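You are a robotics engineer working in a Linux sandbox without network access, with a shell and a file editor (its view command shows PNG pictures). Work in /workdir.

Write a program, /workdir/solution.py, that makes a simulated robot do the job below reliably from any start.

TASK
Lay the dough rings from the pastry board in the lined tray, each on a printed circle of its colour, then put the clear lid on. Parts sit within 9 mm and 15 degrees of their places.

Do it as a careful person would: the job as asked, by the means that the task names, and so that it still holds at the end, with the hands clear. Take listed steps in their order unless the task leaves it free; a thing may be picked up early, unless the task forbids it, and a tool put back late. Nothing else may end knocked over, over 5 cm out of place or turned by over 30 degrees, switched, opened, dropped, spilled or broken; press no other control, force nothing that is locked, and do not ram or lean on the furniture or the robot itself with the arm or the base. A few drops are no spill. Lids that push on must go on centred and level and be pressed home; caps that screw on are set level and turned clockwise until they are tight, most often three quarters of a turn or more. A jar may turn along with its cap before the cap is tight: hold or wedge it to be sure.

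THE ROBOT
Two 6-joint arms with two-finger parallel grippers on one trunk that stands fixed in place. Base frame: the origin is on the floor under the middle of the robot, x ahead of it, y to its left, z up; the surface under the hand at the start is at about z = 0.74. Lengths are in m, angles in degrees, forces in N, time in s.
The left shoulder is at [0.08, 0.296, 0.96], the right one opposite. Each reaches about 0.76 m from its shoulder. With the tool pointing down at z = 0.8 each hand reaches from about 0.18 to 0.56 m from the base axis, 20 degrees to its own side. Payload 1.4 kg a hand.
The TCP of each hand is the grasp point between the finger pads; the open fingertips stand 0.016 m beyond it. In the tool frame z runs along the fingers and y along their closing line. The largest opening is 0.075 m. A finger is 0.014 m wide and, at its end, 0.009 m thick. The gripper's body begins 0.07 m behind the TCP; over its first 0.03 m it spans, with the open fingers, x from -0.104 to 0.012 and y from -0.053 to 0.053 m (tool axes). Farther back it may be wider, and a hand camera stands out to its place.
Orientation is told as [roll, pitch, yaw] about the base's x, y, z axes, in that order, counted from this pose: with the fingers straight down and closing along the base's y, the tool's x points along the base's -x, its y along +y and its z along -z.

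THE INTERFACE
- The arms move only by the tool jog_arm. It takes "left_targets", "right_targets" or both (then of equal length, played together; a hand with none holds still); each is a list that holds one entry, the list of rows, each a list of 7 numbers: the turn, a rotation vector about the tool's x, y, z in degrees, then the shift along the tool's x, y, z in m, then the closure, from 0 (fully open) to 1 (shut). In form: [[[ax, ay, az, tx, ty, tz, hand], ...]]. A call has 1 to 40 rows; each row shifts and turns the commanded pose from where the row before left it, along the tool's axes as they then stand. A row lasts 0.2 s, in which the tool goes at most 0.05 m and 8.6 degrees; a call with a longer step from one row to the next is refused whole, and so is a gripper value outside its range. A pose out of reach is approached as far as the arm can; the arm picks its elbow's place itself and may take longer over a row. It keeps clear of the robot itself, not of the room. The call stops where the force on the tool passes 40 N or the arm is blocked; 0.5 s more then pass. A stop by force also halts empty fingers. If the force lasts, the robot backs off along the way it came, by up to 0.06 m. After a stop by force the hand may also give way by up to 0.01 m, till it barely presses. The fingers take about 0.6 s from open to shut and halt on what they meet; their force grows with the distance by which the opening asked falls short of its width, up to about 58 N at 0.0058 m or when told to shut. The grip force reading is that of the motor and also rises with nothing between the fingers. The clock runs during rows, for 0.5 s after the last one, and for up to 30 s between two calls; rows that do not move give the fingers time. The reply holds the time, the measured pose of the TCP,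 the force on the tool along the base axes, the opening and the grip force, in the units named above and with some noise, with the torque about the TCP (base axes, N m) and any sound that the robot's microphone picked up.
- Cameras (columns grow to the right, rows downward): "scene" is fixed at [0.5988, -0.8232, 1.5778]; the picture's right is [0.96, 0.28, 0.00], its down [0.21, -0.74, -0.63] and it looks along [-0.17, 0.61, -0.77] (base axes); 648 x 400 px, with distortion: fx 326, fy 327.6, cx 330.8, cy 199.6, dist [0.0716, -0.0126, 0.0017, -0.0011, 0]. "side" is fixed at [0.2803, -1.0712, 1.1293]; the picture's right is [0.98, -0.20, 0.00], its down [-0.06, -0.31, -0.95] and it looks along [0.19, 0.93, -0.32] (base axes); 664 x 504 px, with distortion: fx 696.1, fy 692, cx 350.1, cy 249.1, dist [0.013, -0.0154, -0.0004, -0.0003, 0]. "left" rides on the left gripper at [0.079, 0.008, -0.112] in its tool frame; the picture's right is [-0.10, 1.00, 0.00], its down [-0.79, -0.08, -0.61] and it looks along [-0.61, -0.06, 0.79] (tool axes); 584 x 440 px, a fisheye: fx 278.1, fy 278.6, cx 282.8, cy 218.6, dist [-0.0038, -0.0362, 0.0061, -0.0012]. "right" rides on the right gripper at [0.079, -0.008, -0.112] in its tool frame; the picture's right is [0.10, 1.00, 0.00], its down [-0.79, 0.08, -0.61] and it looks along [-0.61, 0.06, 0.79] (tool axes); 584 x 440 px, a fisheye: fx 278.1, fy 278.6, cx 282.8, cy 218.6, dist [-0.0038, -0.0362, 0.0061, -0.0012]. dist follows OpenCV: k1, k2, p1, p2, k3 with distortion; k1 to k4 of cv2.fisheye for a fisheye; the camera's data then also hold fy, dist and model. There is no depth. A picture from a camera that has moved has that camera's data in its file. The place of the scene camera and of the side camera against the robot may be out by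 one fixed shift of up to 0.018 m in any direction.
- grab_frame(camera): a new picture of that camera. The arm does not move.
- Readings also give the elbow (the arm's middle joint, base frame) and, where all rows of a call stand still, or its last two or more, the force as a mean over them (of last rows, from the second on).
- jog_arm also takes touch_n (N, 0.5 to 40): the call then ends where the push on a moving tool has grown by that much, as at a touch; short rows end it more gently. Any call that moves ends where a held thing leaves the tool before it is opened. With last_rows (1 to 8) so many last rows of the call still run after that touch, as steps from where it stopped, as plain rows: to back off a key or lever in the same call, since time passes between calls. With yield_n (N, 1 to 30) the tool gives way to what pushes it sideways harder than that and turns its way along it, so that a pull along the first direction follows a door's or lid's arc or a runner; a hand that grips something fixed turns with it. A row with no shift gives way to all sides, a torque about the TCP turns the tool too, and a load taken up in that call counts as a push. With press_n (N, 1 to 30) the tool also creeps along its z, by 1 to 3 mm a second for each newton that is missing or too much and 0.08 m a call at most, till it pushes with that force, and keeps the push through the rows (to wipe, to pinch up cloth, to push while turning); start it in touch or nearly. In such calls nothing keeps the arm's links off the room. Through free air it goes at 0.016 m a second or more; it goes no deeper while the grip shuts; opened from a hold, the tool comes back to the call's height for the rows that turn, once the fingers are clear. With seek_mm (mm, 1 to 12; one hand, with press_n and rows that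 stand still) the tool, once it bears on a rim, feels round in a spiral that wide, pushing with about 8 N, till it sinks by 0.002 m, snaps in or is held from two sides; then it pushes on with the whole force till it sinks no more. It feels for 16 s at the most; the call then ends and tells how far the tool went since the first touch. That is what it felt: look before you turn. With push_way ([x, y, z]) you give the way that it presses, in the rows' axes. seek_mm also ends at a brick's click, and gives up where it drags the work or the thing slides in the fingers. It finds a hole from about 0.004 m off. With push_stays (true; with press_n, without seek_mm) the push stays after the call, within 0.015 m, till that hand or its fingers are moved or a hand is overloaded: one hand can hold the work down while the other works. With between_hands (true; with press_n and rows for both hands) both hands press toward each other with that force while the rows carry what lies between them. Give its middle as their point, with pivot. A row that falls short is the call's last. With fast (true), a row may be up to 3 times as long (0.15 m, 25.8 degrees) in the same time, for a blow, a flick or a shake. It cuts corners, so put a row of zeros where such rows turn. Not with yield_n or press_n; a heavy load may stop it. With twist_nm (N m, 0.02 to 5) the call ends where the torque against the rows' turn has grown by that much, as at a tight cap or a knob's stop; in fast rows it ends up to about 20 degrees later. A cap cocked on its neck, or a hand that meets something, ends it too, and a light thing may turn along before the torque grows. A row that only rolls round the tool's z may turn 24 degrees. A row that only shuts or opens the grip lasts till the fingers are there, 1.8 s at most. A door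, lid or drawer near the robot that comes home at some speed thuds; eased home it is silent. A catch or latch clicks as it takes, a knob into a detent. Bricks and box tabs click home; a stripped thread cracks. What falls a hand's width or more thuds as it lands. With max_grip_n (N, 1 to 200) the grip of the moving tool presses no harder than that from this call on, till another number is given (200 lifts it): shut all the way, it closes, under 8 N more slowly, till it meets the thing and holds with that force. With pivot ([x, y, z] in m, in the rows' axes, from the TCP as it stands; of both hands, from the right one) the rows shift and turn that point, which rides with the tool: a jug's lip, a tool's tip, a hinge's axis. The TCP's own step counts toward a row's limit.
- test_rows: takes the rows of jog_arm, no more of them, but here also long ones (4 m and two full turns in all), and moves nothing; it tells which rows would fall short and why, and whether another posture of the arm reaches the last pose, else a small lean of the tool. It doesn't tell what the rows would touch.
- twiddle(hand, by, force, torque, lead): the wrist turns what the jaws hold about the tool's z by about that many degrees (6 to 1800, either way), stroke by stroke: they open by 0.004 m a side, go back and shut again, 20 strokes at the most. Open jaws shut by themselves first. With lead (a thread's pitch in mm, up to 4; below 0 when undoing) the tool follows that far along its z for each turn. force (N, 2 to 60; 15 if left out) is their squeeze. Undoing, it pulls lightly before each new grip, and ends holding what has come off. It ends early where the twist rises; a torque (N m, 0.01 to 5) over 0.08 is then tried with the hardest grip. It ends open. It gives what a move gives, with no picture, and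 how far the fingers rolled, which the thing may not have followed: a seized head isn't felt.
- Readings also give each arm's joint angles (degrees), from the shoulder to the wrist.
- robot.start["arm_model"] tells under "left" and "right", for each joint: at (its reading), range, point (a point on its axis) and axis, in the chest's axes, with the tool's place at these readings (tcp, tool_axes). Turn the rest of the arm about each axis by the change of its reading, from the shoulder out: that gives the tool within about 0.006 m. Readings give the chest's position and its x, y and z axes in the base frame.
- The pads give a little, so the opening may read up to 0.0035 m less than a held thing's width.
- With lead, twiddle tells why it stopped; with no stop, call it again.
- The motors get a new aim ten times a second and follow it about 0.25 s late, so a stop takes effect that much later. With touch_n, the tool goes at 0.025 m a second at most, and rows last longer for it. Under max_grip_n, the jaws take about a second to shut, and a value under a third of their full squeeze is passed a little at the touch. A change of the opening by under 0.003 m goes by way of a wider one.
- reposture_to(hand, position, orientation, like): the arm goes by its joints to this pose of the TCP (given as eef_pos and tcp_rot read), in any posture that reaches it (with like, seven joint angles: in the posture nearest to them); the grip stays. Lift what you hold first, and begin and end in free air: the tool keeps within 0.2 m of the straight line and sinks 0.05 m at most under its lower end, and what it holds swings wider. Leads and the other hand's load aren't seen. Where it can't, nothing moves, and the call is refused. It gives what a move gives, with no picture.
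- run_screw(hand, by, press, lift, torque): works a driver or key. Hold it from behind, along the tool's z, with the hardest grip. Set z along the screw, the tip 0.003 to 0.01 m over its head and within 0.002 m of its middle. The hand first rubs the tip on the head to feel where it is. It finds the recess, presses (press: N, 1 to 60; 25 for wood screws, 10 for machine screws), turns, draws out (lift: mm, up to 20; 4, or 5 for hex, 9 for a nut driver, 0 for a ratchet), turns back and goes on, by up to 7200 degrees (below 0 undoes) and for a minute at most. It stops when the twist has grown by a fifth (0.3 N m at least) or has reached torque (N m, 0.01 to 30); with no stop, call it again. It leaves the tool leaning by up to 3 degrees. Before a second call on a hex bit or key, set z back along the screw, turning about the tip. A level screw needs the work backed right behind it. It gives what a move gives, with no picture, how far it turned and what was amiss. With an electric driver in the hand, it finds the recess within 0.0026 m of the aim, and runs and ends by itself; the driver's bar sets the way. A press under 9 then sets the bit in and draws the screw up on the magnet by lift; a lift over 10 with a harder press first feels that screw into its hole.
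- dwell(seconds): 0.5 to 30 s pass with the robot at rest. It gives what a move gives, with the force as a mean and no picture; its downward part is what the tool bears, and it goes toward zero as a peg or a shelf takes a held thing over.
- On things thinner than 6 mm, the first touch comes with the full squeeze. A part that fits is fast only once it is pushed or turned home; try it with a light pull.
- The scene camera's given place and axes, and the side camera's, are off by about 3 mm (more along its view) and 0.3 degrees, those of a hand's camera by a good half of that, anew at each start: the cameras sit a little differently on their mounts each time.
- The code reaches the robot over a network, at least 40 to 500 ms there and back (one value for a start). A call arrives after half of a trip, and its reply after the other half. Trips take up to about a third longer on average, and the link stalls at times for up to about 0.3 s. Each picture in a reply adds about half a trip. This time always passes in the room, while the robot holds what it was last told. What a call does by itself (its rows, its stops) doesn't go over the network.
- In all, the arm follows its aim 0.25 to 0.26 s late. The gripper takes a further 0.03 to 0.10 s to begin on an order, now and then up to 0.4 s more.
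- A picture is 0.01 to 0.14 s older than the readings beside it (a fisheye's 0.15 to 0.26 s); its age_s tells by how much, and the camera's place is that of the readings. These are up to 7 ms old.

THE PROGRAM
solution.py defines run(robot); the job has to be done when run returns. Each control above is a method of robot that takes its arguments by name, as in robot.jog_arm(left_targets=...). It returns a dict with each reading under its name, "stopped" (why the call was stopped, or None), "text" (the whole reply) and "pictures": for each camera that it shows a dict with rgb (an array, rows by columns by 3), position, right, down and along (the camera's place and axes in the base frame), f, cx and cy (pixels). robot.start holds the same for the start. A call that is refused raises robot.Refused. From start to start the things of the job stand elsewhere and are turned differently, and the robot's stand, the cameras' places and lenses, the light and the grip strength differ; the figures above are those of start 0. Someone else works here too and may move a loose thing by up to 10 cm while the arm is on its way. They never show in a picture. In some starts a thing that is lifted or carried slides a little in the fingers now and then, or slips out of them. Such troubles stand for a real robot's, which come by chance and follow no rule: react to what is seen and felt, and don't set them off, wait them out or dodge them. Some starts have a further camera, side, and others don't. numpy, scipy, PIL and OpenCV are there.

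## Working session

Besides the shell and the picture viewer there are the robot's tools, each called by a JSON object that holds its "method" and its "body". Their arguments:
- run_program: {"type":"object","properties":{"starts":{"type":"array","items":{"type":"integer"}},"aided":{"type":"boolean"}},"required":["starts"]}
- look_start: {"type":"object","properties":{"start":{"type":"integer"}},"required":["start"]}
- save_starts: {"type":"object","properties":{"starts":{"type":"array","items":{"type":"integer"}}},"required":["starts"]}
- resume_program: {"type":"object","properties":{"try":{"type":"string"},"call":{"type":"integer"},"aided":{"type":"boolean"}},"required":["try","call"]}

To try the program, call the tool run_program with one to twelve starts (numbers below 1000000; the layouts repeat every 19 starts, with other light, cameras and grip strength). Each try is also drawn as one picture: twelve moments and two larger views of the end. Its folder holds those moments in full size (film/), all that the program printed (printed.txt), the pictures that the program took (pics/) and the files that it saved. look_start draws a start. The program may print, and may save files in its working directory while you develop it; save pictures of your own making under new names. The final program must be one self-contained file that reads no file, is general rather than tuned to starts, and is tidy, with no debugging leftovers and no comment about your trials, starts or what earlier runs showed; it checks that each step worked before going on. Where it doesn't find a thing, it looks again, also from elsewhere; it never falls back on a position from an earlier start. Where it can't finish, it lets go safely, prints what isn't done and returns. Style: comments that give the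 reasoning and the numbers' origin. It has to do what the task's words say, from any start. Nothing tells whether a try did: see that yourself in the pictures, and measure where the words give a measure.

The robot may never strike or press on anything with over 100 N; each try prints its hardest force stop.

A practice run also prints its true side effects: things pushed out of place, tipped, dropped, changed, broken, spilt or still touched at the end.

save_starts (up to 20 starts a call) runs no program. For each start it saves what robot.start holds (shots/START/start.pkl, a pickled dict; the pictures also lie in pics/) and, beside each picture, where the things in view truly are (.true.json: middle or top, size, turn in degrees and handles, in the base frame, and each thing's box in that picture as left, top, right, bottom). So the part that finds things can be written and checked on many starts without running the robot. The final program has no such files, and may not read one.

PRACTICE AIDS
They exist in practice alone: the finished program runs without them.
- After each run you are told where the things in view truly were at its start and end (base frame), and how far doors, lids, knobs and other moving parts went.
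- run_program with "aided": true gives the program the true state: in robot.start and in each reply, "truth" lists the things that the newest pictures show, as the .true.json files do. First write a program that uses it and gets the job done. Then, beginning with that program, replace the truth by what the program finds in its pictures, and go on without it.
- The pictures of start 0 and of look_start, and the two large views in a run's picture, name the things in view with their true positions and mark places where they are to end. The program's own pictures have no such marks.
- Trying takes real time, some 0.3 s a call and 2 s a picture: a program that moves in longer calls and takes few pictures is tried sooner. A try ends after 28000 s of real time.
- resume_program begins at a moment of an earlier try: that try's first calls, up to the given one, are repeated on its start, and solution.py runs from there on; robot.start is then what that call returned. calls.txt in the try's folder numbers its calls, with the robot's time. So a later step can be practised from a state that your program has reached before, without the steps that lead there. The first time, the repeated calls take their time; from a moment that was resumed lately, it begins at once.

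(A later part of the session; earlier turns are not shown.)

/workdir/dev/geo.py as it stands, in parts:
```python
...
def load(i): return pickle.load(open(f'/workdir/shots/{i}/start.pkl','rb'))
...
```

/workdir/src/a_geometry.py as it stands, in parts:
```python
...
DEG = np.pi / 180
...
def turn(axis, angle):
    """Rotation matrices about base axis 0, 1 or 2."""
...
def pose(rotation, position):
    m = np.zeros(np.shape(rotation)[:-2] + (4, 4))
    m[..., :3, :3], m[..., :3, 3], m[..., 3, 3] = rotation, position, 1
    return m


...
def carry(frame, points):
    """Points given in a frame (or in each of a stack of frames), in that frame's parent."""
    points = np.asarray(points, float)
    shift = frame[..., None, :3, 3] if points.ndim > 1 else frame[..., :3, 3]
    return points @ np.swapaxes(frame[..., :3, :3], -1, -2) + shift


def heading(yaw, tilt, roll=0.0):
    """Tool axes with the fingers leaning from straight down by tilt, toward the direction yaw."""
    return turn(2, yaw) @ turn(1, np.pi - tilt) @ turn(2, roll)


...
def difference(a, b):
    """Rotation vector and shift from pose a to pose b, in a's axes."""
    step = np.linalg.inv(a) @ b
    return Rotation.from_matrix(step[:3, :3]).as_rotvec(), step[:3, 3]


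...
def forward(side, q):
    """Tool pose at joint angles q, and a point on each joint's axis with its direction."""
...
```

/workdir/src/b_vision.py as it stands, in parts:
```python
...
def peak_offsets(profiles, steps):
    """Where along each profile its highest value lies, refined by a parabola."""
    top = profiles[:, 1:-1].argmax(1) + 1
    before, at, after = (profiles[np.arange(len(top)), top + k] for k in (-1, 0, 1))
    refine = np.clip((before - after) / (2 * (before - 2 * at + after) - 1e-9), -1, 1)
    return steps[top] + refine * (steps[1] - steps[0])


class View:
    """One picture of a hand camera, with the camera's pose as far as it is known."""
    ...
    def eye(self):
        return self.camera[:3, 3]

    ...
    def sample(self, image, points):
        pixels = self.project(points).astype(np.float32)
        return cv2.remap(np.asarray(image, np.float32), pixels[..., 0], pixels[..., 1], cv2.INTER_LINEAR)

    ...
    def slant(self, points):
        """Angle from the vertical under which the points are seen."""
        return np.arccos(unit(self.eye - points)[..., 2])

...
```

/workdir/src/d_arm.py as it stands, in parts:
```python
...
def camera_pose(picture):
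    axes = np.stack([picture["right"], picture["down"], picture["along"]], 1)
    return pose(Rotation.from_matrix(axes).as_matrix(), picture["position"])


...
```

```bash
cd /workdir; grep -v "^ *File\|^    " runs/008_start0/events.txt | head -40; cat runs/008_start12/events.txt | head -70; tail -5 runs/008_start0/calls.txt | cut -c1-400
```

```text
  3     4   see r (0, 19) 8 - [-0.  0.  0.] +0[280.  94. 748.] +0[254. 280. 748.] +0[332. 319. 748.] +1[356.  97. 748.] +1[279. 172. 748.] +1[433. 203. 748.] +1[352. 253. 748.] +2[283.  19. 748.]
  5     8   see r (20, 23) 11 T [-3.7  3.5  3.9] +0[414.   7. 748.] +1[501.  -0. 748.] +2[427.  97. 748.] ~0[-2.4  0.2  2.5] ~1[-3.6 -3.5  3. ] ~1[-1.6 -2.   2.4] ~1[-2.3 -5.7  1.5] ~1[-0.6 -3.6 -0.7] ~2[-3.6  1.2  1.5]
  7    11   see r (10, 13) 14 T [-1.7 -0.2  1.5] +0[627. -14. 748.] +2[676. 171. 748.] +2[652. 258. 748.] ~0[-3.8 -3.2  0.5] ~0[-5.2 -4.3 -0.1] ~0[-5.9 -4.1 -0. ] ~1[-4.2 -2.4  0.3] ~1[-4.5 -3.5  0.2] ~1[-5.2 -2.  -0.2] ~1[-5.4 -3.  -0.2] ~2[-3.3 -2.8  0.8] ~0[-3.5 -1.  -0. ] ~1[-5.7 -3.4  2.8] ~2[-4.3 -1.4 -0. ]
  9    15   see r (23, 23) 14 T [ 2.8 -3.9 -1.1] ~0[ 8.3 -7.5  4.2] ~0[ 13.9 -14.3   5.8] ~0[14.9 -7.3  0.4] ~1[  6.9 -10.3   5.1] ~1[ 10.5 -11.8   5.9] ~1[  8.1 -16.3   6.5] ~1[ 11.6 -12.2   4.1] ~2[ 6.6 -5.3  3.4] ~0[  2.8 -13.6   8.5] ~1[ 4.  -7.9  2. ] ~2[  5.7 -13.2   6. ] ~0[ 4.5 -9.1 -0. ] ~2[10.7 -7.9 -2. ] ~2[12.6 -6.6 -2.1]
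 11    20   see r (18, 18) 14 T [ 1.2 -1.1 -0.3] ~0[ 2.5 -2.6  0.6] ~0[ 2.2 -3.1  0.4] ~1[ 1.7 -3.   0.8] ~1[ 1.9 -3.7  1.1] ~2[ 1.4 -3.2 -0. ] ~2[ 1.7 -3.5  0. ]
 14    30   see l (13, 13) 14 T [ 0.3 -6.3 -0.1] ~0[ 5.  -4.2  0.9] ~0[ 5.8 -4.   0.8] ~0[ 5.9 -4.2  0.8] ~1[ 4.9 -4.4  0.8] ~1[ 5.2 -4.   0.7] ~1[ 5.6 -4.   0.3] ~1[ 5.6 -4.3  0.8] ~2[ 4.6 -4.3  1.2] ~0[ 4.6 -4.2 -0. ] ~1[ 4.5 -4.7  0.3] ~2[ 4.7 -4.6  0.6] ~0[ 5.3 -5.  -0.3] ~2[ 6.5 -4.7 -0.1] ~2[ 7.  -3.9 -0.4]
 16    34   see l (10, 11) 15 T [-0.1  0.5 -0.4] +2[482. 305. 748.] ~0[ 0.   4.1 -2.1] ~1[-1.3 -2.   2.4]
 18    37   see l (7, 7) 15 T [-0.6 -0.6  1.8]
 20    41   see l (11, 11) 15 T [-1.2  0.1 -0.6] ~0[ 0.5  3.5 -0.8] ~2[-1.9  3.3  0.2] ~2[-2.4  3.   0.2] ~2[ 0.3  2.9 -2. ]
 22    44   see l (10, 10) 15 T [ 1.1 -0.9  0.4]
 24    48   see l (16, 16) 15 T [-0.7 -0.3  0.4]
 24    48 (array([0.4, 0.1]), 1.5707963267948966, array([0.1, 0.2])) [ 451.2 -205.2  -15.7   58.8   64.2]
 27    55   see r (2, 2) 15 T [1.1 0.2 0.4]
 29    58   see r (6, 6) 15 T [-0.4 -0.4 -0.4]
 31    62   see r (0, 0) 15 T [0. 0. 0.]
 33    65   see r (10, 10) 15 T [-0.6 -0.2 -0.5]
 35    68   see r (0, 0) 15 T [0. 0. 0.]
 35    68 plan 15 0.8s -17.1
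 35    68 PICK right cocoa [288. 152. 757.] cost 0.0 yaw/tilt 63 12 open 73
Traceback (most recent call last):
Refused: it found no way there; nothing moved

  3     5   see r (0, 6) 3 - [-0. -0. -0.] +1[401. 147. 748.] +2[376. 226. 748.] +2[377. 315. 748.]
  5     9   see r (13, 19) 7 T [-4.8 -1.1  3.4] +0[462.  17. 748.] +1[465.  91. 748.] +2[389.  15. 748.] +2[536.  88. 748.] ~1[-11.9  12.2   4.4] ~2[-9.5 25.6 -1.6] ~2[-9.9 31.6  0.2]
  7    13   see r (18, 23) 11 T [-3.7 -3.2  3. ] +0[568.  -7. 748.] +1[716. -13. 748.] +1[605. 236. 748.] +2[773. 100. 748.] ~1[-9.4 -4.2  1.5] ~2[-10.5  -5.4   1.8] ~2[-10.9  -2.9  -0. ] ~0[-9.7 -8.3  6.2] ~1[-11.7 -11.7   7.6] ~2[-7.3 -1.7 -0. ] ~2[-8.8 -3.4  1.8]
  9    17   see r (23, 24) 11 T [-1.1 -1.8 -2.9] ~1[ 0.9 -5.6  3.7] ~2[ 2.1 -6.   3.4] ~2[ 5.8  4.7 -2.9] ~2[-0.3 -5.4  5.4] ~2[-1.3 -6.2  4.8] ~1[ -3.9 -14.3   7.1] ~2[ 0.2 -3.6 -0. ]
 11    22   see r (12, 12) 11 T [ 0.  -0.5 -0.8] ~0[-5.7 -5.7  9. ] ~2[ 3.5  3.  -2.4]
 14    33   see l (11, 14) 14 T [-3.5 -5.1  1.6] +0[732. 238. 748.] +0[532. 239. 757.] +1[459. 220. 757.] ~1[ 6.9 -1.2 -0.9] ~2[ 7.  -1.8 -0.2] ~2[ 7.6 -1.6 -0.2] ~0[ 5.3 -2.8  0.1] ~1[ 5.8 -2.9  0.1] ~2[ 5.1 -2.7  0.8] ~2[ 6.  -3.1 -0.1] ~0[ 5.2 -3.6  0.5] ~1[ 5.9 -4.2 -0.4] ~1[ 6.8 -3.5 -0.4] ~2[ 6.2 -4.7 -0. ]
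 16    37   see l (9, 10) 15 T [ 0.9 -0.1  0.7] +0[595. 332. 748.] ~2[ 0.6 -3.   2.8] ~1[ 2.2  1.4 -1.7]
 18    41   see l (3, 3) 15 T [ 1.  -1.3  2.2]
 20    44   see l (8, 8) 15 T [-0.3 -0.5  0.4] ~0[ 3.9  2.1 -2.3]
 22    48   see l (13, 13) 15 T [ 0.3 -0.5  0.8] ~2[-2.9 -0.1  1.1]
 24    52   see l (21, 21) 15 T [-0.2 -1.7 -0.8]
 24    52 (array([0.5, 0.1]), 1.5707963267948966, array([0.2, 0.1])) [ 590.3 -213.8  -39.7   58.8   64.3]
 27    61   see r (1, 3) 15 T [ 1.6 -0.2 -0.3]
 29    65   see r (14, 14) 15 T [-5.6 -6.6  6. ] ~1[ 2.6 -2.3  0.1] ~2[ 3.4 -2.2 -0. ] ~2[ 4.4 -2.3 -0.1] ~0[ 1.4 -2.8  0. ] ~1[ 2.  -2.8  0. ] ~2[ 2.  -3.4  0.1] ~0[ 1.4 -3.8  0. ] ~1[ 1.7 -5.3 -0.3] ~1[ 3.1 -4.1  0.1] ~2[ 2.2 -5.7 -0.1] ~0[ 3.3 -5.2 -0. ] ~0[ 3.4 -3.5 -0. ] ~1[ 3.2 -2.9 -0. ] ~0[ 4.  -4.1 -0. ]
 31    69   see r (0, 0) 15 T [0. 0. 0.]
 33    73   see r (0, 0) 15 T [0. 0. 0.]
 35    76   see r (0, 0) 15 T [0. 0. 0.]
 35    76 plan 15 0.8s -18.1
 35    76 PICK right cocoa [389. 147. 757.] cost 3.1 yaw/tilt 54 43 open 73
 37    85   see r (5, 5) 15 T [-3.2 -5.7 -2.2] ~1[ 1.1 -3.  -0. ] ~2[ 1.8 -3.1 -0. ] ~0[ 2.5 -2.6 -0. ] ~0[ 2.7 -1.7 -0. ]
 39    88   see r (0, 0) 15 T [0. 0. 0.]
 41    92   trim [1.4 2.8 3.6] -> [-1.  -1.2  1.2] 1
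 43    96   grip 0.0497 9.1 at [391.7 146.2 758.5]
 43    96   held [1.7 0.  9.4] 43
 43    96 LAY [ 708. -226.  750.] cost 1.6 yaw/tilt 7 43 open 68
 45   102   inhand (array([ 1.8,  1.4, 14.2]), np.float64(0.81)) -> [ 1.8  1.4 14.2]
 45   102   see r (4, 4) 14 T [-1.7  1.6 -4.3]
 47   105   inhand (array([ 0.7,  1. , 16.6]), np.float64(0.83)) -> [ 1.6  0.9 15.1]
 47   105   see r (2, 2) 14 T [0.3 0.8 0.4]
 49   110   trim [-2.5  1.  -1.4] -> [-1.2  0.9  1.3] 1
 51   112   grip 0.0678 0.0 at [ 703.6 -227.4  754.8]
 53   115   see r (1, 5) 15 - [-1.9 -1.2 -0.1]
 53   115   laid off [1.7 2.5 0.1]
Traceback (most recent call last):
  File "solution.py", line 1244, in run
    try: _run(ROB)
         ~~~~^^^^^
  File "solution.py", line 1190, in run
    try: job.move_one()
         ~~~~~~~~~~~~^^
  File "solution.py", line 1169, in move_one
    move = self.plan([self.held.ring] if self.held else self.loose_rings())
                                                        ~~~~~~~~~~~~~~~~^^
  File "solution.py", line 1105, in loose_rings
    if np.linalg.norm(off[:, :2], axis=1).min() > (0.0045 if ring.layings < 3 else 0.007) or off[0, 2] > 0.004:
       ~~~~~~~~~~~~~~~~~~~~~~~~~~~~~~~~~~~~~~^^
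ValueError: zero-size array to reduction operation minimum which has no identity

32 65.4 s jog_arm
33 65.5 s grab_frame
34 68.2 s jog_arm
35 68.3 s grab_frame
36 76.5 s jog_arm
```

View /workdir/runs/008_start12/film.png

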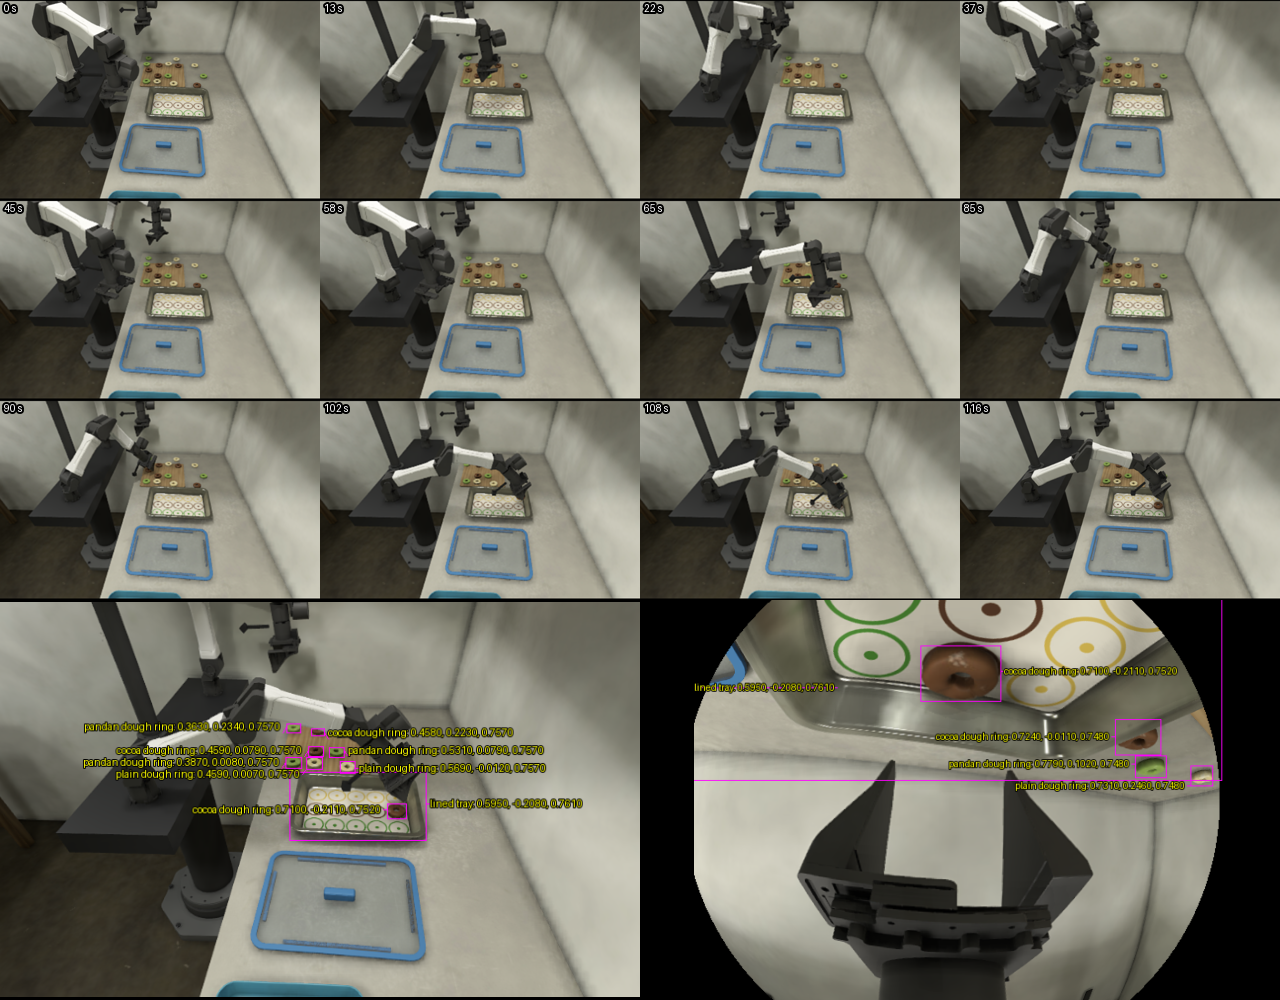

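```bash
cd /workdir; cat > dev/lib.py <<'E'
import sys,pickle,time,glob
exec(''.join(open(f).read() for f in sorted(glob.glob('/workdir/src/[a-z]_*.py'))))
np.set_printoptions(precision=2,suppress=True,linewidth=220)
def loadrun(run):
    L=pickle.load(open(f'/workdir/runs/{run}/log.pkl','rb'))
    return L
def pic(L,n):
    r=L['log'][n-1][2]; p=dict(list(r['pictures'].values())[0]); p['rgb']=cv2.imdecode(p['rgb'],1); return p
def snapview(L,s,final=True):
    p=pic(L,s['n']); v=View(p,s['grey'],s['cam' if final else 'cam0']); v.clear=np.unpackbits(s['clear'])[:v.clear.size].reshape(v.clear.shape).astype(np.float32); v.rgb=p['rgb']; return v
def show(ims,name='a',per=3,scale=1):
    ims=list(ims)
    while len(ims)%per and len(ims)>per: ims.append(0*ims[0])
    m=np.vstack([np.hstack(ims[i:i+per]) for i in range(0,len(ims),per)])[...,::-1]
    cv2.imwrite(f'/workdir/view/{name}.png',cv2.resize(m,None,fx=scale,fy=scale,interpolation=cv2.INTER_AREA if scale<1 else cv2.INTER_CUBIC))
E
cat > dev/t.py <<'E'
from lib import *
L=loadrun('008_start0'); print(L['log'][-1][2]['text'])
for run in('008_start0','008_start12'):
  L=loadrun(run); S={s['n']:s for s in L['snap']}
  for m in L['moves']:
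    s=S.get(m['n']+1)
    print(m['n'],m['hand'][0],m['rows'],'q',(m['q']/DEG).round(),'miss',m['miss']/DEG,'drift',(s['q']-m['q'])/DEG if s else '')
E
cd dev; python3 t.py
```

```text
time_s: 76.5
left_eef_pos: [0.305, 0.3005, 0.9718]
left_tcp_rot: [0.2, -2.0, 1.0]
left_force: [3.1, 0.0, 0.5]
left_moment: [0.08, -0.03, 0.06]
left_opening: 0.075
left_grip_force: 0.0
left_joint angles: [-0.2, 1.9, 0.0, 104.3, 71.9, 90.2, 0.9]
left_elbow: [0.0925, 0.3002, 1.2251]
right_eef_pos: [0.3109, 0.1395, 0.8366]
right_tcp_rot: [0.0, -14.2, 62.3]
right_force: [-5.1, -8.7, -0.1]
right_moment: [0.06, -0.01, 0.07]
right_opening: 0.0748
right_grip_force: 0.0
right_joint angles: [60.3, 56.1, 0.0, 53.8, 55.9, 89.5, -2.0]
right_elbow: [0.1792, -0.0905, 1.1072]
right hand out of reach, approached as far as the arm can: row 31 (row 31: the arm would meet the other arm; short by 0.013 m and 1.0 degrees)
right joints allow a turn about the tool's z of: [120.0, 0.0]
chest position: [-0.0, 0.0, 0.9599]
chest axes: [[1.0, 0.0, 0.0], [0.0, 1.0, 0.0], [0.0, 0.0, 1.0]]
1 l 4 q [ -0.  -0. 106.  69.  90.   0.] miss [ 0.06 -0.11 -0.32  0.51  0.22  0.22] drift 
2 r 5 q [ 23.  14. 101.  70.  90.   8.] miss [ 0.07 -0.08  0.15  0.16  0.14  0.23] drift [-0.13  0.15 -0.17  0.07 -0.03 -0.26]
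4 r 7 q [  6.  26.  82.  67.  89. -14.] miss [ 0.09  0.04  0.29 -0.62  0.09  0.07] drift [-0.05  0.1  -0.1   0.03 -0.06 -0.09]
6 r 8 q [14. 43. 56. 69. 95. 23.] miss [-0.24 -0.11  0.21 -0.19 -0.1  -0.18] drift [-0.03 -0.17  0.26 -0.07 -0.1   0.07]
8 r 10 q [45. 37. 66. 64. 92. 13.] miss [ 0.3   0.04  0.27 -0.15 -0.26 -0.19] drift [-0.1   0.05 -0.11  0.13 -0.1  -0.14]
10 r 11 q [ 57.  29.  78.  71.  89. -16.] miss [-0.01  0.25 -0.26  0.21  0.06 -0.16] drift [-0.08  0.28 -0.44  0.29 -0.03 -0.15]
12 r 23 q [-24.   1. 105.  68.  90.  -2.] miss [ 0.12 -0.67  0.4  -0.07  0.02 -0.06] drift 
13 l 14 q [ 46.  31.  75.  71.  89. -10.] miss [-0.08  0.21 -0.19  0.29 -0.37 -0.33] drift [ 0.27 -0.11  0.1  -0.06  0.11  0.2 ]
15 l 6 q [48. 17. 98. 74. 89.  9.] miss [ 0.18 -0.01  0.13 -0.08 -0.12 -0.13] drift [ 0.15 -0.12  0.17 -0.07 -0.02  0.17]
17 l 8 q [ 15.  11. 105.  74.  93. -19.] miss [-0.09 -0.16  0.26 -0.2  -0.04 -0.1 ] drift [ 0.04 -0.16  0.2  -0.06  0.02  0.01]
19 l 6 q [ 10.  28.  81.  71.  89. -27.] miss [-0.02  0.13  0.01 -0.36 -0.02  0.02] drift [ 0.03 -0.15  0.21 -0.07 -0.02  0.05]
21 l 7 q [  9.  53.  39.  73.  86. -14.] miss [-0.17  0.11 -0.05 -0.42 -0.01  0.1 ] drift [ 0.05 -0.01 -0.05  0.05  0.03  0.12]
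23 l 7 q [28. 59. 28. 76. 95. 15.] miss [ 0.28 -1.18  2.31 -1.52 -0.11  0.11] drift [ 0.03  0.29 -0.69  0.36  0.1   0.05]
25 l 13 q [  0.   2. 104.  72.  90.   1.] miss [ 0.02  0.06 -0.03  0.06 -0.39  0.12] drift 
26 r 7 q [-25.  37.  66.  74.  91.  -1.] miss [-0.13  0.16 -0.07 -0.19  0.27  0.19] drift [-0.01 -0.15  0.23  0.01 -0.07 -0.02]
28 r 5 q [-11.  36.  68.  73.  91.  12.] miss [ 0.02 -0.42  0.67 -0.28 -0.15 -0.2 ] drift [-0.01 -0.15  0.19 -0.1  -0.05  0.09]
30 r 9 q [-38.  36.  67.  74.  91. -15.] miss [-0.23 -0.21  0.04  0.37  0.61 -0.2 ] drift [-0.01 -0.08  0.01  0.1  -0.06 -0.04]
32 r 7 q [-25.  39.  77.  54.  86. -27.] miss [-0.32 -0.41  1.03 -0.59 -0.31 -0.24] drift [ 0.01  0.06 -0.1   0.07  0.03  0.01]
34 r 4 q [-27.  34.  97.  30.  82. -28.] miss [-0.02  0.05  0.06  0.44  0.16 -0.28] drift [ 0.01 -0.01 -0.01 -0.03 -0.06  0.02]
1 l 4 q [ -0.  -1. 106.  69.  90.   0.] miss [ 0.04 -0.27  0.08  0.47  0.12  0.2 ] drift 
2 r 10 q [ 23.  14. 100.  70.  89.   8.] miss [-0.09  0.08 -0.06  0.08 -0.11 -0.34] drift [-0.03  0.02 -0.16  0.05  0.    0.07]
4 r 7 q [  6.  26.  82.  68.  90. -14.] miss [-0.12  0.13  0.01  0.09  0.4   0.05] drift [-0.08 -0.   -0.08 -0.05 -0.08 -0.16]
6 r 9 q [16. 42. 57. 67. 97. 25.] miss [ 0.   -0.43  0.99 -0.61 -0.31 -0.32] drift [ 0.01 -0.15  0.33 -0.2   0.06  0.12]
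8 r 10 q [46. 38. 65. 63. 95. 17.] miss [-0.02  0.25 -0.21  0.31 -0.33  0.14] drift [-0.03 -0.23  0.35 -0.25 -0.04 -0.01]
10 r 11 q [ 58.  29.  78.  70.  92. -11.] miss [-0.05 -0.3   0.06  0.83 -0.01 -0.04] drift [-0.07 -0.14  0.07 -0.17 -0.02 -0.17]
12 r 23 q [-24.   0. 106.  66.  92.   2.] miss [ 0.17 -0.25  0.2   0.01  0.    0.26] drift 
13 l 14 q [46. 31. 75. 70. 89. -9.] miss [-0.    0.1  -0.18 -0.26 -0.14  0.25] drift [ 0.05 -0.11  0.15  0.07 -0.09  0.02]
15 l 6 q [46. 16. 99. 73. 88.  7.] miss [-0.44  0.28  0.02  0.1   0.07 -0.51] drift [ 0.03 -0.16  0.1   0.09 -0.12  0.21]
17 l 8 q [ 14.  11. 106.  72.  92. -20.] miss [-0.07 -0.12 -0.23  0.32 -0.02 -0.13] drift [ 0.01 -0.1   0.09  0.11 -0.01 -0.11]
19 l 6 q [ 10.  27.  82.  69.  88. -28.] miss [ 0.06 -0.18  0.52 -0.84 -0.05  0.07] drift [-0.01 -0.08  0.07  0.11 -0.12 -0.05]
21 l 7 q [  9.  51.  42.  70.  85. -14.] miss [ 0.04  0.25  0.01 -0.3   0.11  0.06] drift [ 0.03  0.07 -0.16  0.24  0.03  0.07]
23 l 7 q [28. 58. 29. 75. 94. 14.] miss [ 0.1   1.17 -2.59  1.43 -0.19 -0.33] drift [ 0.01  0.2  -0.39  0.25 -0.02  0.04]
25 l 13 q [ -1.   1. 106.  70.  89.  -1.] miss [ 0.04 -0.68  0.97 -0.39 -0.32 -0.13] drift 
26 r 11 q [-19.  66.  20.  79.  92.   2.] miss [ 0.22  0.27  6.57 -0.68  0.24  0.09] drift [ 0.01 -1.67  2.43 -2.75  0.   -0.02]
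28 r 6 q [-3. 65. 21. 77. 97. 17.] miss [ 0.74  2.2   2.76 -0.15  0.1   0.26] drift [ 0.03 -0.09  0.35 -0.05  0.09  0.09]
30 r 11 q [-34.  67.  14.  82.  88. -12.] miss [-0.05  2.07 -3.64  4.36  0.26  0.14] drift [ 0.01 -2.61  4.87 -2.94 -0.01  0.01]
32 r 7 q [-18.  74.  18.  76.  89. -18.] miss [-0.    1.2   1.04 -2.    0.19 -0.01] drift [ 0.01 -0.65  1.88 -0.77 -0.02 -0.15]
34 r 4 q [-19.  76.  24.  67.  88. -16.] miss [ 0.21 -1.73  6.64  2.67  2.25  1.4 ] drift [-0.08 -0.07  0.16 -1.62 -0.44  0.02]
36 r 28 q [56. 39. 94.  1. 93.  3.] miss [-0.02 -0.39 -0.05  0.34  0.07  0.32] drift [-0.08 -0.08  0.29 -0.35 -0.05  0.04]
38 r 5 q [56. 45. 95. -6. 92.  2.] miss [-0.03  0.24  0.36 -0.17 -0.25 -0.01] drift [-0.13 -0.04  0.35 -0.54 -0.15 -0.11]
40 r 3 q [ 56.  48.  95. -10.  92.   3.] miss [ 0.09 -0.03 -0.21 -0.43  0.14  0.14] drift 
41 r 2 q [56. 48. 95. -8. 92.  2.] miss [-0.09 -0.1   0.04  0.36 -0.16  0.08] drift 
42 r 2 q [56. 48. 95. -9. 92.  2.] miss [-0.04 -0.22 -0.11  0.29 -0.05  0.03] drift 
44 r 23 q [ 9. 68. 40. 25. 93.  3.] miss [-0.07  0.16 -0.51  0.27  0.18  0.31] drift [-0.03 -0.34  0.78 -0.55 -0.02  0.05]
46 r 5 q [ 9. 70. 49. 17. 92.  2.] miss [ 0.02  0.9  -0.38  0.71 -0.24  0.3 ] drift [-0.03 -0.28  0.7  -0.56 -0.05  0.04]
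48 r 3 q [ 9. 70. 51. 13. 92.  2.] miss [ 0.05  0.04  0.18  0.33 -0.23  0.06] drift 
49 r 2 q [ 9. 70. 51. 13. 93.  2.] miss [ 0.09 -0.27  0.13  0.35 -0.03 -0.02] drift 
50 r 2 q [ 9. 70. 52. 11. 92.  2.] miss [-0.04 -0.05  0.6  -0.99 -0.24  0.02] drift 
52 r 6 q [ 9. 64. 47. 21. 93.  2.] miss [ 0.06 -0.92  0.37 -0.2  -0.04  0.02] drift [-0.02 -0.19  0.41 -0.19  0.02  0.03]
```

```bash
cd /workdir; cat > dev/t.py <<'E'
from lib import *
J=[0,1,3,4,5,6]
def rp(r,h): return pose(Rotation.from_euler("xyz",r[h+"_tcp_rot"],degrees=True).as_matrix()@heading(0,0),r[h+"_eef_pos"])
for run in('008_start12',):
  L=loadrun(run); log=L['log']
  for h,s in(('right',1),('left',-1)):
    st=L['start']; M=np.linalg.inv(rp(st,h))@camera_pose(st['pictures'][h]); print(h,M[:3,3]*1000, 'start fk-read',(forward(s,np.array(st[h+'_joint angles'])[J]*DEG)[0]-rp(st,h))[:3,3]*1000)
    for i,(n,k,r) in enumerate(log):
        if n=='jog_arm' and h+'_targets' in k:
            q=np.array(r[h+'_joint angles'])[J]; T=rp(r,h); F=forward(s,q*DEG)[0]; t=''
            if i+1<len(log) and log[i+1][0]=='grab_frame':
                M=np.linalg.inv(T)@camera_pose(log[i+1][2]['pictures'][h]); t=(M[:3,3]*1000,Rotation.from_matrix(M[:3,:3]).as_euler('ZYZ',degrees=True))
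            print(i+1,q,'fk-read',(F-T)[:3,3]*1000,difference(T,F)[0]/DEG,*t,r['chest axes'][0],r['chest position'])
E
cd dev; python3 t.py
```

```text
right [  78.37   -7.25 -111.52] start fk-read [-0.41 -0.18 -0.18]
2 [ 23.3  14.3 100.4  69.9  89.1   8. ] fk-read [-0.16 -0.03 -0.16] [0.05 0.08 0.03] [  78.     -7.14 -111.94] [174.32  37.72 -89.82] [1.0, 0.0, 0.0] [-0.0, -0.0001, 0.96]
4 [  6.   26.3  82.2  68.   89.5 -13.7] fk-read [ 0.18 -0.16  0.19] [-0.05 -0.12  0.07] [  78.14   -7.94 -111.58] [174.11  37.77 -89.78] [1.0, 0.0, 0.0] [-0.0, -0.0001, 0.96]
6 [15.6 41.7 57.6 67.1 97.  25.3] fk-read [-0.33  0.04 -0.41] [-0.01  0.04 -0.02] [  78.84   -7.19 -111.2 ] [174.42  37.65 -89.92] [1.0, 0.0, 0.0] [-0.0, -0.0001, 0.96]
8 [46.  37.5 65.6 62.9 95.  17. ] fk-read [-0.15 -0.52 -0.26] [0.01 0.06 0.03] [  78.78   -7.52 -111.54] [174.19  37.74 -89.73] [1.0, 0.0, 0.0] [-0.0, -0.0001, 0.96]
10 [ 58.   29.2  78.5  69.8  92.2 -11.3] fk-read [ 0.01 -0.37  0.12] [ 0.05 -0.02  0.  ] [  78.44   -7.95 -111.66] [174.22  37.85 -89.92] [1.0, 0.0, 0.0] [-0.0, -0.0001, 0.96]
12 [-24.2   0.1 106.3  65.9  91.9   2. ] fk-read [-0.35 -0.13 -0.1 ] [0.03 0.04 0.02] [1.0, 0.0, 0.0] [-0.0, -0.0001, 0.96]
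26 [-18.9  65.7  20.8  78.3  92.5   1.7] fk-read [-0.36 -0.42 -0.25] [ 0.03  0.03 -0.04] [  75.01   -7.1  -111.57] [174.46  39.6  -90.04] [1.0, 0.0, 0.0] [-0.0, -0.0001, 0.96]
28 [-3.3 64.9 21.9 77.1 97.1 16.9] fk-read [-0.12 -0.07  0.22] [ 0.01 -0.05  0.1 ] [  78.95   -7.08 -111.23] [174.44  37.43 -90.02] [1.0, 0.0, 0.0] [-0.0, -0.0001, 0.96]
30 [-33.7  67.   13.5  82.6  88.1 -12.1] fk-read [-0.13  0.46  0.12] [ 0.01 -0.01  0.05] [  77.8    -7.25 -112.09] [174.47  38.28 -90.15] [1.0, 0.0, 0.0] [-0.0, -0.0001, 0.96]
32 [-17.6  74.2  18.8  75.8  89.4 -17.7] fk-read [-0.21 -0.16 -0.73] [-0.03  0.05 -0.03] [  79.6    -7.08 -110.02] [173.82  37.21 -89.5 ] [1.0, 0.0, 0.0] [-0.0, -0.0001, 0.96]
34 [-18.9  76.   23.4  67.1  87.5 -16.4] fk-read [ 0.26 -0.4   0.26] [-0.01 -0.05  0.03] [  75.2    -8.48 -108.14] [174.49  39.19 -90.12] [1.0, 0.0, 0.0002] [-0.0001, 0.0, 0.96]
36 [56.1 39.4 93.7  0.8 92.5  3.1] fk-read [-0.41  0.1  -0.09] [-0.04  0.05 -0.02] [  78.97   -7.73 -111.34] [174.37  37.76 -89.86] [1.0, 0.0, 0.0] [-0.0, -0.0001, 0.96]
38 [56.  45.4 94.7 -6.5 91.6  2.1] fk-read [-0.3   0.32 -0.19] [-0.12 -0.02 -0.11] [  79.13   -8.34 -111.03] [174.18  37.85 -89.77] [1.0, 0.0, 0.0] [-0.0, -0.0001, 0.96]
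40 [56.1 47.9 94.7 -9.9 92.4  2.6] fk-read [-0.01 -0.28 -0.26] [0.01 0.05 0.02] [1.0, 0.0, 0.0] [-0.0, -0.0001, 0.96]
41 [56.  47.8 94.7 -8.4 92.3  2.2] fk-read [ 0.29 -0.37 -0.11] [0.07 0.06 0.04] [1.0, 0.0, 0.0] [-0.0, -0.0001, 0.96]
42 [56.  48.3 94.7 -9.1 92.2  2.2] fk-read [-0.18 -0.2  -0.25] [-0.01  0.06 -0.02] [1.0, 0.0, 0.0] [-0.0, -0.0001, 0.96]
43 [56.  48.5 94.6 -9.8 92.2  2.2] fk-read [-0.23  0.29 -0.27] [-0.   -0.04 -0.06] [1.0, 0.0, 0.0] [-0.0, -0.0001, 0.96]
44 [ 8.8 68.3 40.2 25.4 92.7  3. ] fk-read [ 0.11 -0.21  0.27] [-0.   -0.06  0.02] [  79.03   -7.45 -111.45] [174.33  37.73 -89.84] [1.0, 0.0, 0.0] [-0.0, -0.0001, 0.96]
46 [ 8.6 69.5 48.7 16.5 91.9  2.4] fk-read [-0.13 -0.12 -0.26] [-0.02 -0.03  0.01] [  79.12   -7.44 -111.44] [174.29  37.76 -89.8 ] [1.0, 0.0, 0.0] [-0.0, -0.0001, 0.96]
48 [ 8.6 70.3 50.9 13.1 92.1  2.1] fk-read [-0.38 -0.47 -1.02] [-0.05  0.16  0.01] [1.0, 0.0, 0.0] [-0.0, -0.0001, 0.96]
49 [ 8.7 70.  51.1 12.7 92.6  2.1] fk-read [ 0.32 -0.47  0.17] [ 0.03 -0.05  0.02] [1.0, 0.0, 0.0] [-0.0, -0.0001, 0.96]
50 [ 8.7 70.4 51.7 11.3 92.4  2.2] fk-read [-0.01 -0.12 -0.27] [0.05 0.05 0.07] [1.0, 0.0, 0.0001] [-0.0001, -0.0001, 0.96]
51 [ 8.7 70.4 51.8 11.1 92.6  2.1] fk-read [-0.13 -0.34 -0.52] [ 0.04  0.05 -0.03] [1.0, 0.0, 0.0001] [-0.0, -0.0001, 0.96]
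52 [ 8.7 64.1 47.4 21.3 92.5  2.1] fk-read [-0.03 -0.48 -0.39] [ 0.02  0.05 -0.01] [  78.89   -7.38 -111.86] [174.33  37.59 -89.89] [1.0, 0.0, 0.0] [-0.0, -0.0001, 0.96]
left [  78.99    8.82 -113.02] start fk-read [-0.26 -0.05  0.13]
1 [ -0.1  -0.7 106.2  69.1  90.    0.1] fk-read [-0.02 -0.04 -0.05] [ 0.01 -0.1  -0.  ] [1.0, 0.0, 0.0] [-0.0, -0.0001, 0.96]
13 [46.  31.2 74.5 70.4 89.3 -9. ] fk-read [-0.18  0.12  0.21] [-0.02  0.04  0.02] [  79.59    8.32 -113.34] [-174.42   37.61  -90.01] [1.0, 0.0, 0.0] [-0.0, -0.0001, 0.96]
15 [46.3 16.4 98.6 72.5 88.3  7. ] fk-read [-0.    0.37 -0.21] [-0.02  0.05 -0.06] [  79.8     8.23 -113.47] [-174.65   37.67  -90.  ] [1.0, 0.0, 0.0] [-0.0, -0.0001, 0.96]
17 [ 14.2  10.6 105.7  72.1  91.9 -19.8] fk-read [-0.03  0.02 -0.26] [-0.02  0.04  0.02] [  79.57    8.79 -113.27] [-174.42   37.62  -89.9 ] [1.0, 0.0, 0.0] [-0.0, -0.0001, 0.96]
19 [  9.6  26.9  82.5  68.6  87.7 -27.5] fk-read [-0.24 -0.18  0.15] [ 0.02 -0.04  0.01] [  79.45    8.61 -113.3 ] [-174.38   37.67  -90.07] [1.0, 0.0, 0.0] [-0.0, -0.0001, 0.96]
21 [  8.7  51.1  42.3  70.   84.6 -14.4] fk-read [-0.32 -0.16  0.  ] [-0.04  0.09 -0.06] [  79.12    8.42 -113.4 ] [-174.62   37.54  -89.87] [1.0, 0.0, 0.0] [-0.0, -0.0001, 0.96]
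23 [27.6 58.1 28.8 74.7 94.3 13.9] fk-read [-0.04  0.26 -0.24] [0.02 0.03 0.03] [  78.94    8.6  -113.13] [-174.61   37.63  -89.85] [1.0, 0.0, 0.0] [-0.0, -0.0001, 0.96]
25 [ -1.2   0.8 105.7  69.9  89.   -0.5] fk-read [-0.22  0.05 -0.25] [ 0.06  0.09 -0.1 ] [1.0, 0.0, 0.0] [-0.0, -0.0001, 0.96]
```

```bash
cd /workdir; cat > dev/t.py <<'E'
from lib import *
L=loadrun('008_start0'); S={s['n']:s for s in L['snap']}
ims=[]
for n in (27,29,33,35):
    v=snapview(L,S[n]); ims+= [v.rgb]
v=snapview(L,S[27]); ims.append(np.dstack([v.blue*255]*3).astype(np.uint8))
v=snapview(L,S[35]); ims.append(np.dstack([v.blue*255]*3).astype(np.uint8))
show(ims)
E
cd dev; python3 t.py
```

```text
(no output)
```

View /workdir/view/a.png

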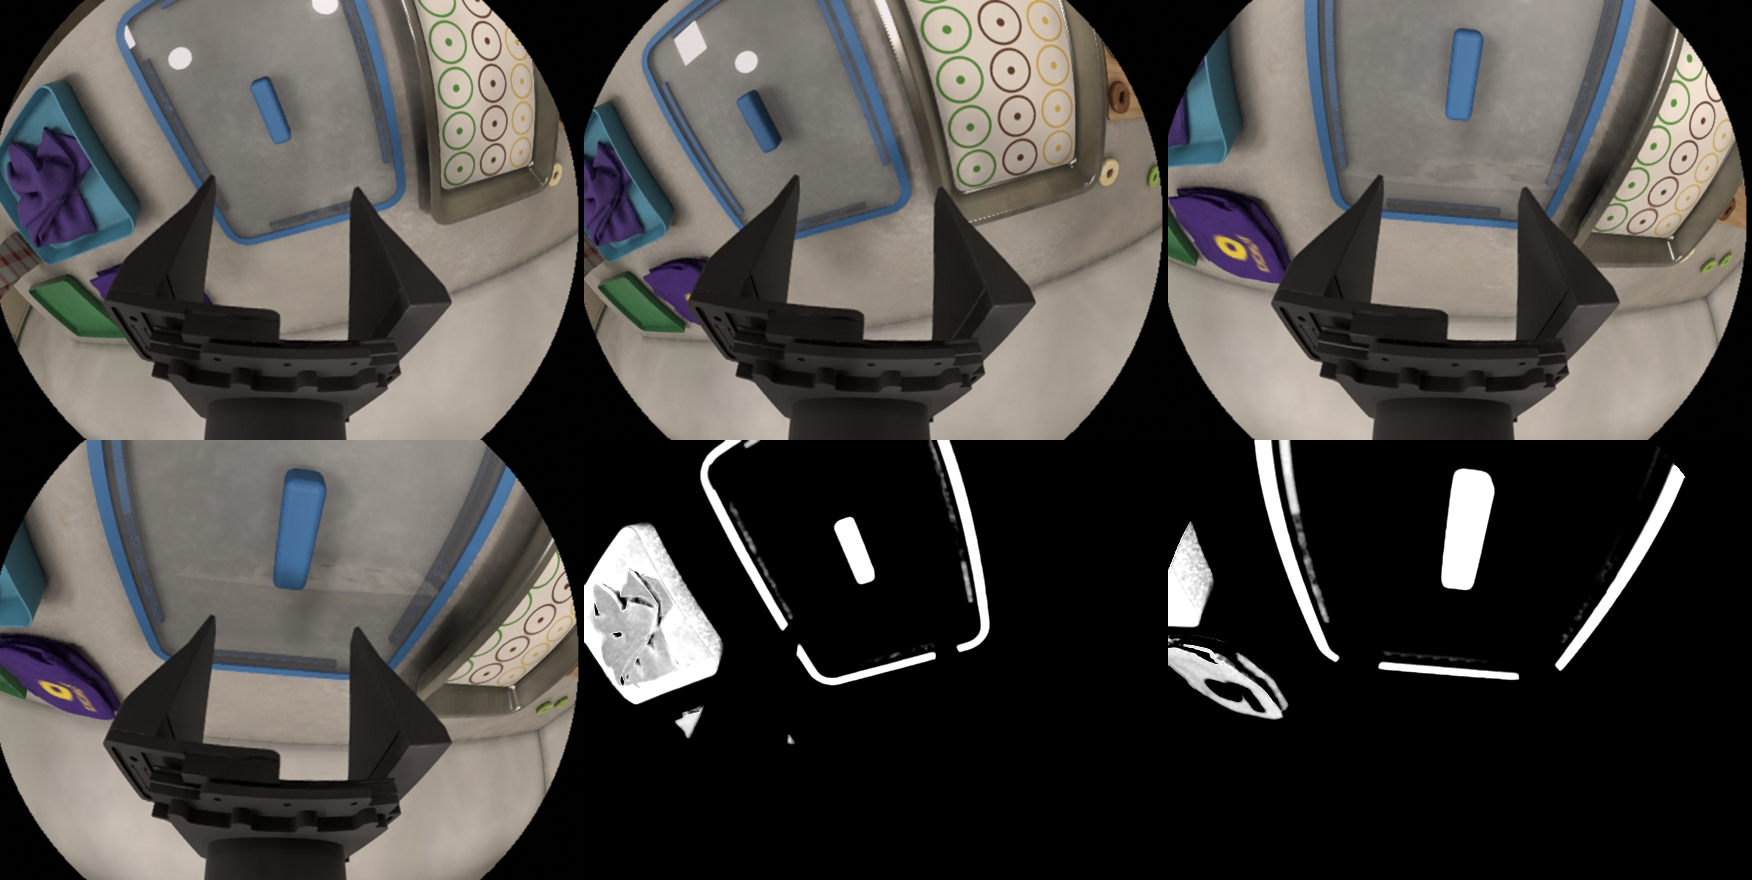

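```bash
cd /workdir; cat > dev/t.py <<'E'
from lib import *
from scipy.optimize import least_squares
L=loadrun('008_start0'); S={s['n']:s for s in L['snap']}
V=[snapview(L,S[n]) for n in (27,29,31,33,35)]
x,y=np.meshgrid(np.arange(.23,.68,.0008),np.arange(-.32,-.68,-.0008)); G=np.stack([x,y,0*x+.752],-1)
show([v.sample(v.rgb,G).astype(np.uint8) for v in V])
v=V[3]; 
for p in ((90,298),(100,148),(120,20)): c=np.log(v.rgb[p[0]-1:p[0]+2,p[1]-1:p[1]+2].mean((0,1))); print(p,np.exp(c),c[0]-c[1]-S[33]['grey'][0],c[2]-c[1]-S[33]['grey'][1])
def rr(half,r):
    P=[];N=[]
    for k in range(4):
        R=turn(2,k*np.pi/2); h=np.abs(R[:2,:2].T@half)
        for t in np.linspace(-1,1,15): P.append(R@[h[0],t*(h[1]-r),0]); N.append(R[:,0])
        for a in (22.5,45,67.5): n=turn(2,a*DEG)[:,0]; P.append(R@(np.r_[h-r,0]+r*n)); N.append(R@n)
    return np.array(P),np.array(N)
def model(v,x):
    T=pose(turn(2,x[2]),(x[0],x[1],0)); out=[]
    for half,r,zt,zb,off,sg in((x[3:5],x[5],x[6],x[7],0,1),(x[8:10],.004,x[10],x[11],np.r_[x[12:14],0],1),(x[3:5]-x[14],max(x[5]-x[14],.001),x[6],x[7],0,-1)):
        P,N=rr(half,r); P=carry(T,P+off); N=sg*N@T[:3,:3].T; far=((v.eye-P)*N).sum(1)<0; P[:,2]=np.where(far,zt,zb); out.append((P,N))
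    return np.concatenate([o[0] for o in out]),np.concatenate([o[1] for o in out])
x=np.array([.452,-.493,-.0,.179,.128,.03,.752,.748,.035,.011,.772,.752,0,0,.012]); steps=np.linspace(-.008,.008,41)
for it in range(6):
    obs=[]
    for v in V:
        P,N=model(v,x); pr=P[:,None]+N[:,None]*steps[:,None]; b=v.sample(v.blue,pr); f=cv2.GaussianBlur(-np.gradient(b,axis=1),(9,1),1.5)
        ok=(f.max(1)>.1)&(v.sample(v.clear,pr).min(1)>.5); E=P+N*peak_offsets(f,steps)[:,None]; obs.append((v,ok,E))
    def res(x):
        r=[]
        for v,ok,E in obs:
            P,N=model(v,x); Q=v.eye+(E-v.eye)*((P[:,2]-v.eye[2])/(E[:,2]-v.eye[2]))[:,None]; r.append((((Q-P)*N).sum(1)*np.cos(v.slant(P)))[ok])
        return np.concatenate(r)*1000
    s=least_squares(res,x,loss='cauchy',x_scale=.001,diff_step=None); x=s.x; print(x*1000,len(s.fun),np.median(abs(s.fun)))
E
cd dev; python3 t.py
```

```text
(90, 298) [ 78.89 121.22 165.22] -0.497303189852661 0.3887344841027775
(100, 148) [ 66.78 102.22 140.78] -0.49349690956282877 0.39910203375374625
(120, 20) [30.33 52.33 63.11] -0.6131044728864092 0.26633184818042616
[ 83020.47  12490.35    155.6   83799.87    127.81     57.19    748.69    746.11  53293.14      9.51    771.86    753.82 -30325.35    -19.23     12.69] 294 0.07771916566113846
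[ 84208.34  -1175.86     -6.84  83976.61     12.54     66.68    747.66    746.16  53433.92     10.2     767.39    757.62 -30366.55    117.49     12.8 ] 57 0.2919300478846067
[ 84207.52  -1175.83     -6.83  83975.29     12.08     49.37    748.52    745.91  53436.06      9.92    771.7     759.71 -30368.69    117.27     12.08] 84 0.4038133748495499
[ 83604.19   9161.55    116.65  83936.9      12.38     40.03    748.04    746.25  53415.19      9.65    772.14    756.59 -30344.47    100.51     12.62] 89 0.41756307996549474
[ 76961.72  33910.73    422.92  84124.99     10.69     39.3     748.75    745.52  53618.26      8.6     773.06    752.81 -30319.05     54.08     11.15] 90 0.6271290771328513
[ 76961.51  33910.66    422.95  84124.89     11.21     41.43    749.21    746.17  53618.59     11.49    772.23    750.25 -30319.37     60.12     11.21] 90 0.8078632312926028
```

View /workdir/view/a.png

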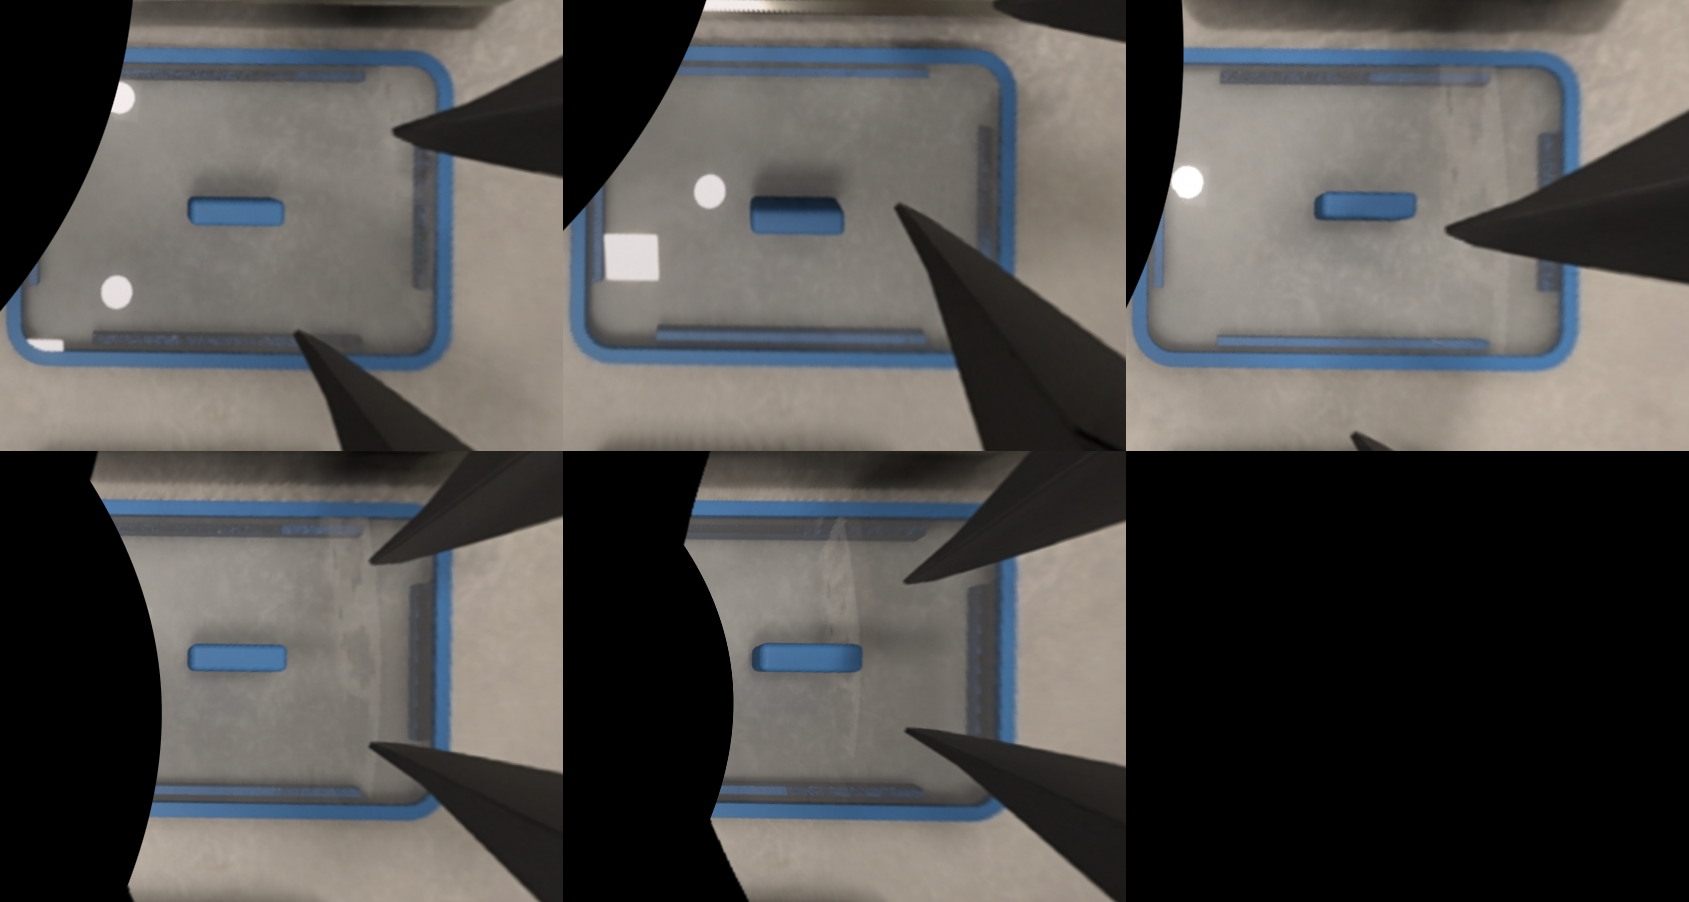

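```bash
cd /workdir/dev; sed -i 's/x=np.array(\[.452,-.493,-.0,/x=np.array([.414,-.487,-.012,/; s/.179,.128,.03,.752,.748,/.179,.128,.03,.750,.746,/' t.py; python3 t.py | tail -3
```

```text
[ 414.63 -486.6   -11.71  179.29  129.05   34.15  749.21  747.77   34.22    9.55  773.22  754.4    -0.54    0.11   12.56] 739 0.26514652336593497
[ 414.63 -486.6   -11.67  179.3   129.04   34.16  749.22  747.82   34.22    9.55  773.22  754.41   -0.54    0.11   12.57] 740 0.26577935356957916
[ 414.63 -486.6   -11.71  179.29  129.04   34.14  749.22  747.81   34.22    9.55  773.22  754.41   -0.54    0.11   12.57] 740 0.26467057619882706
```

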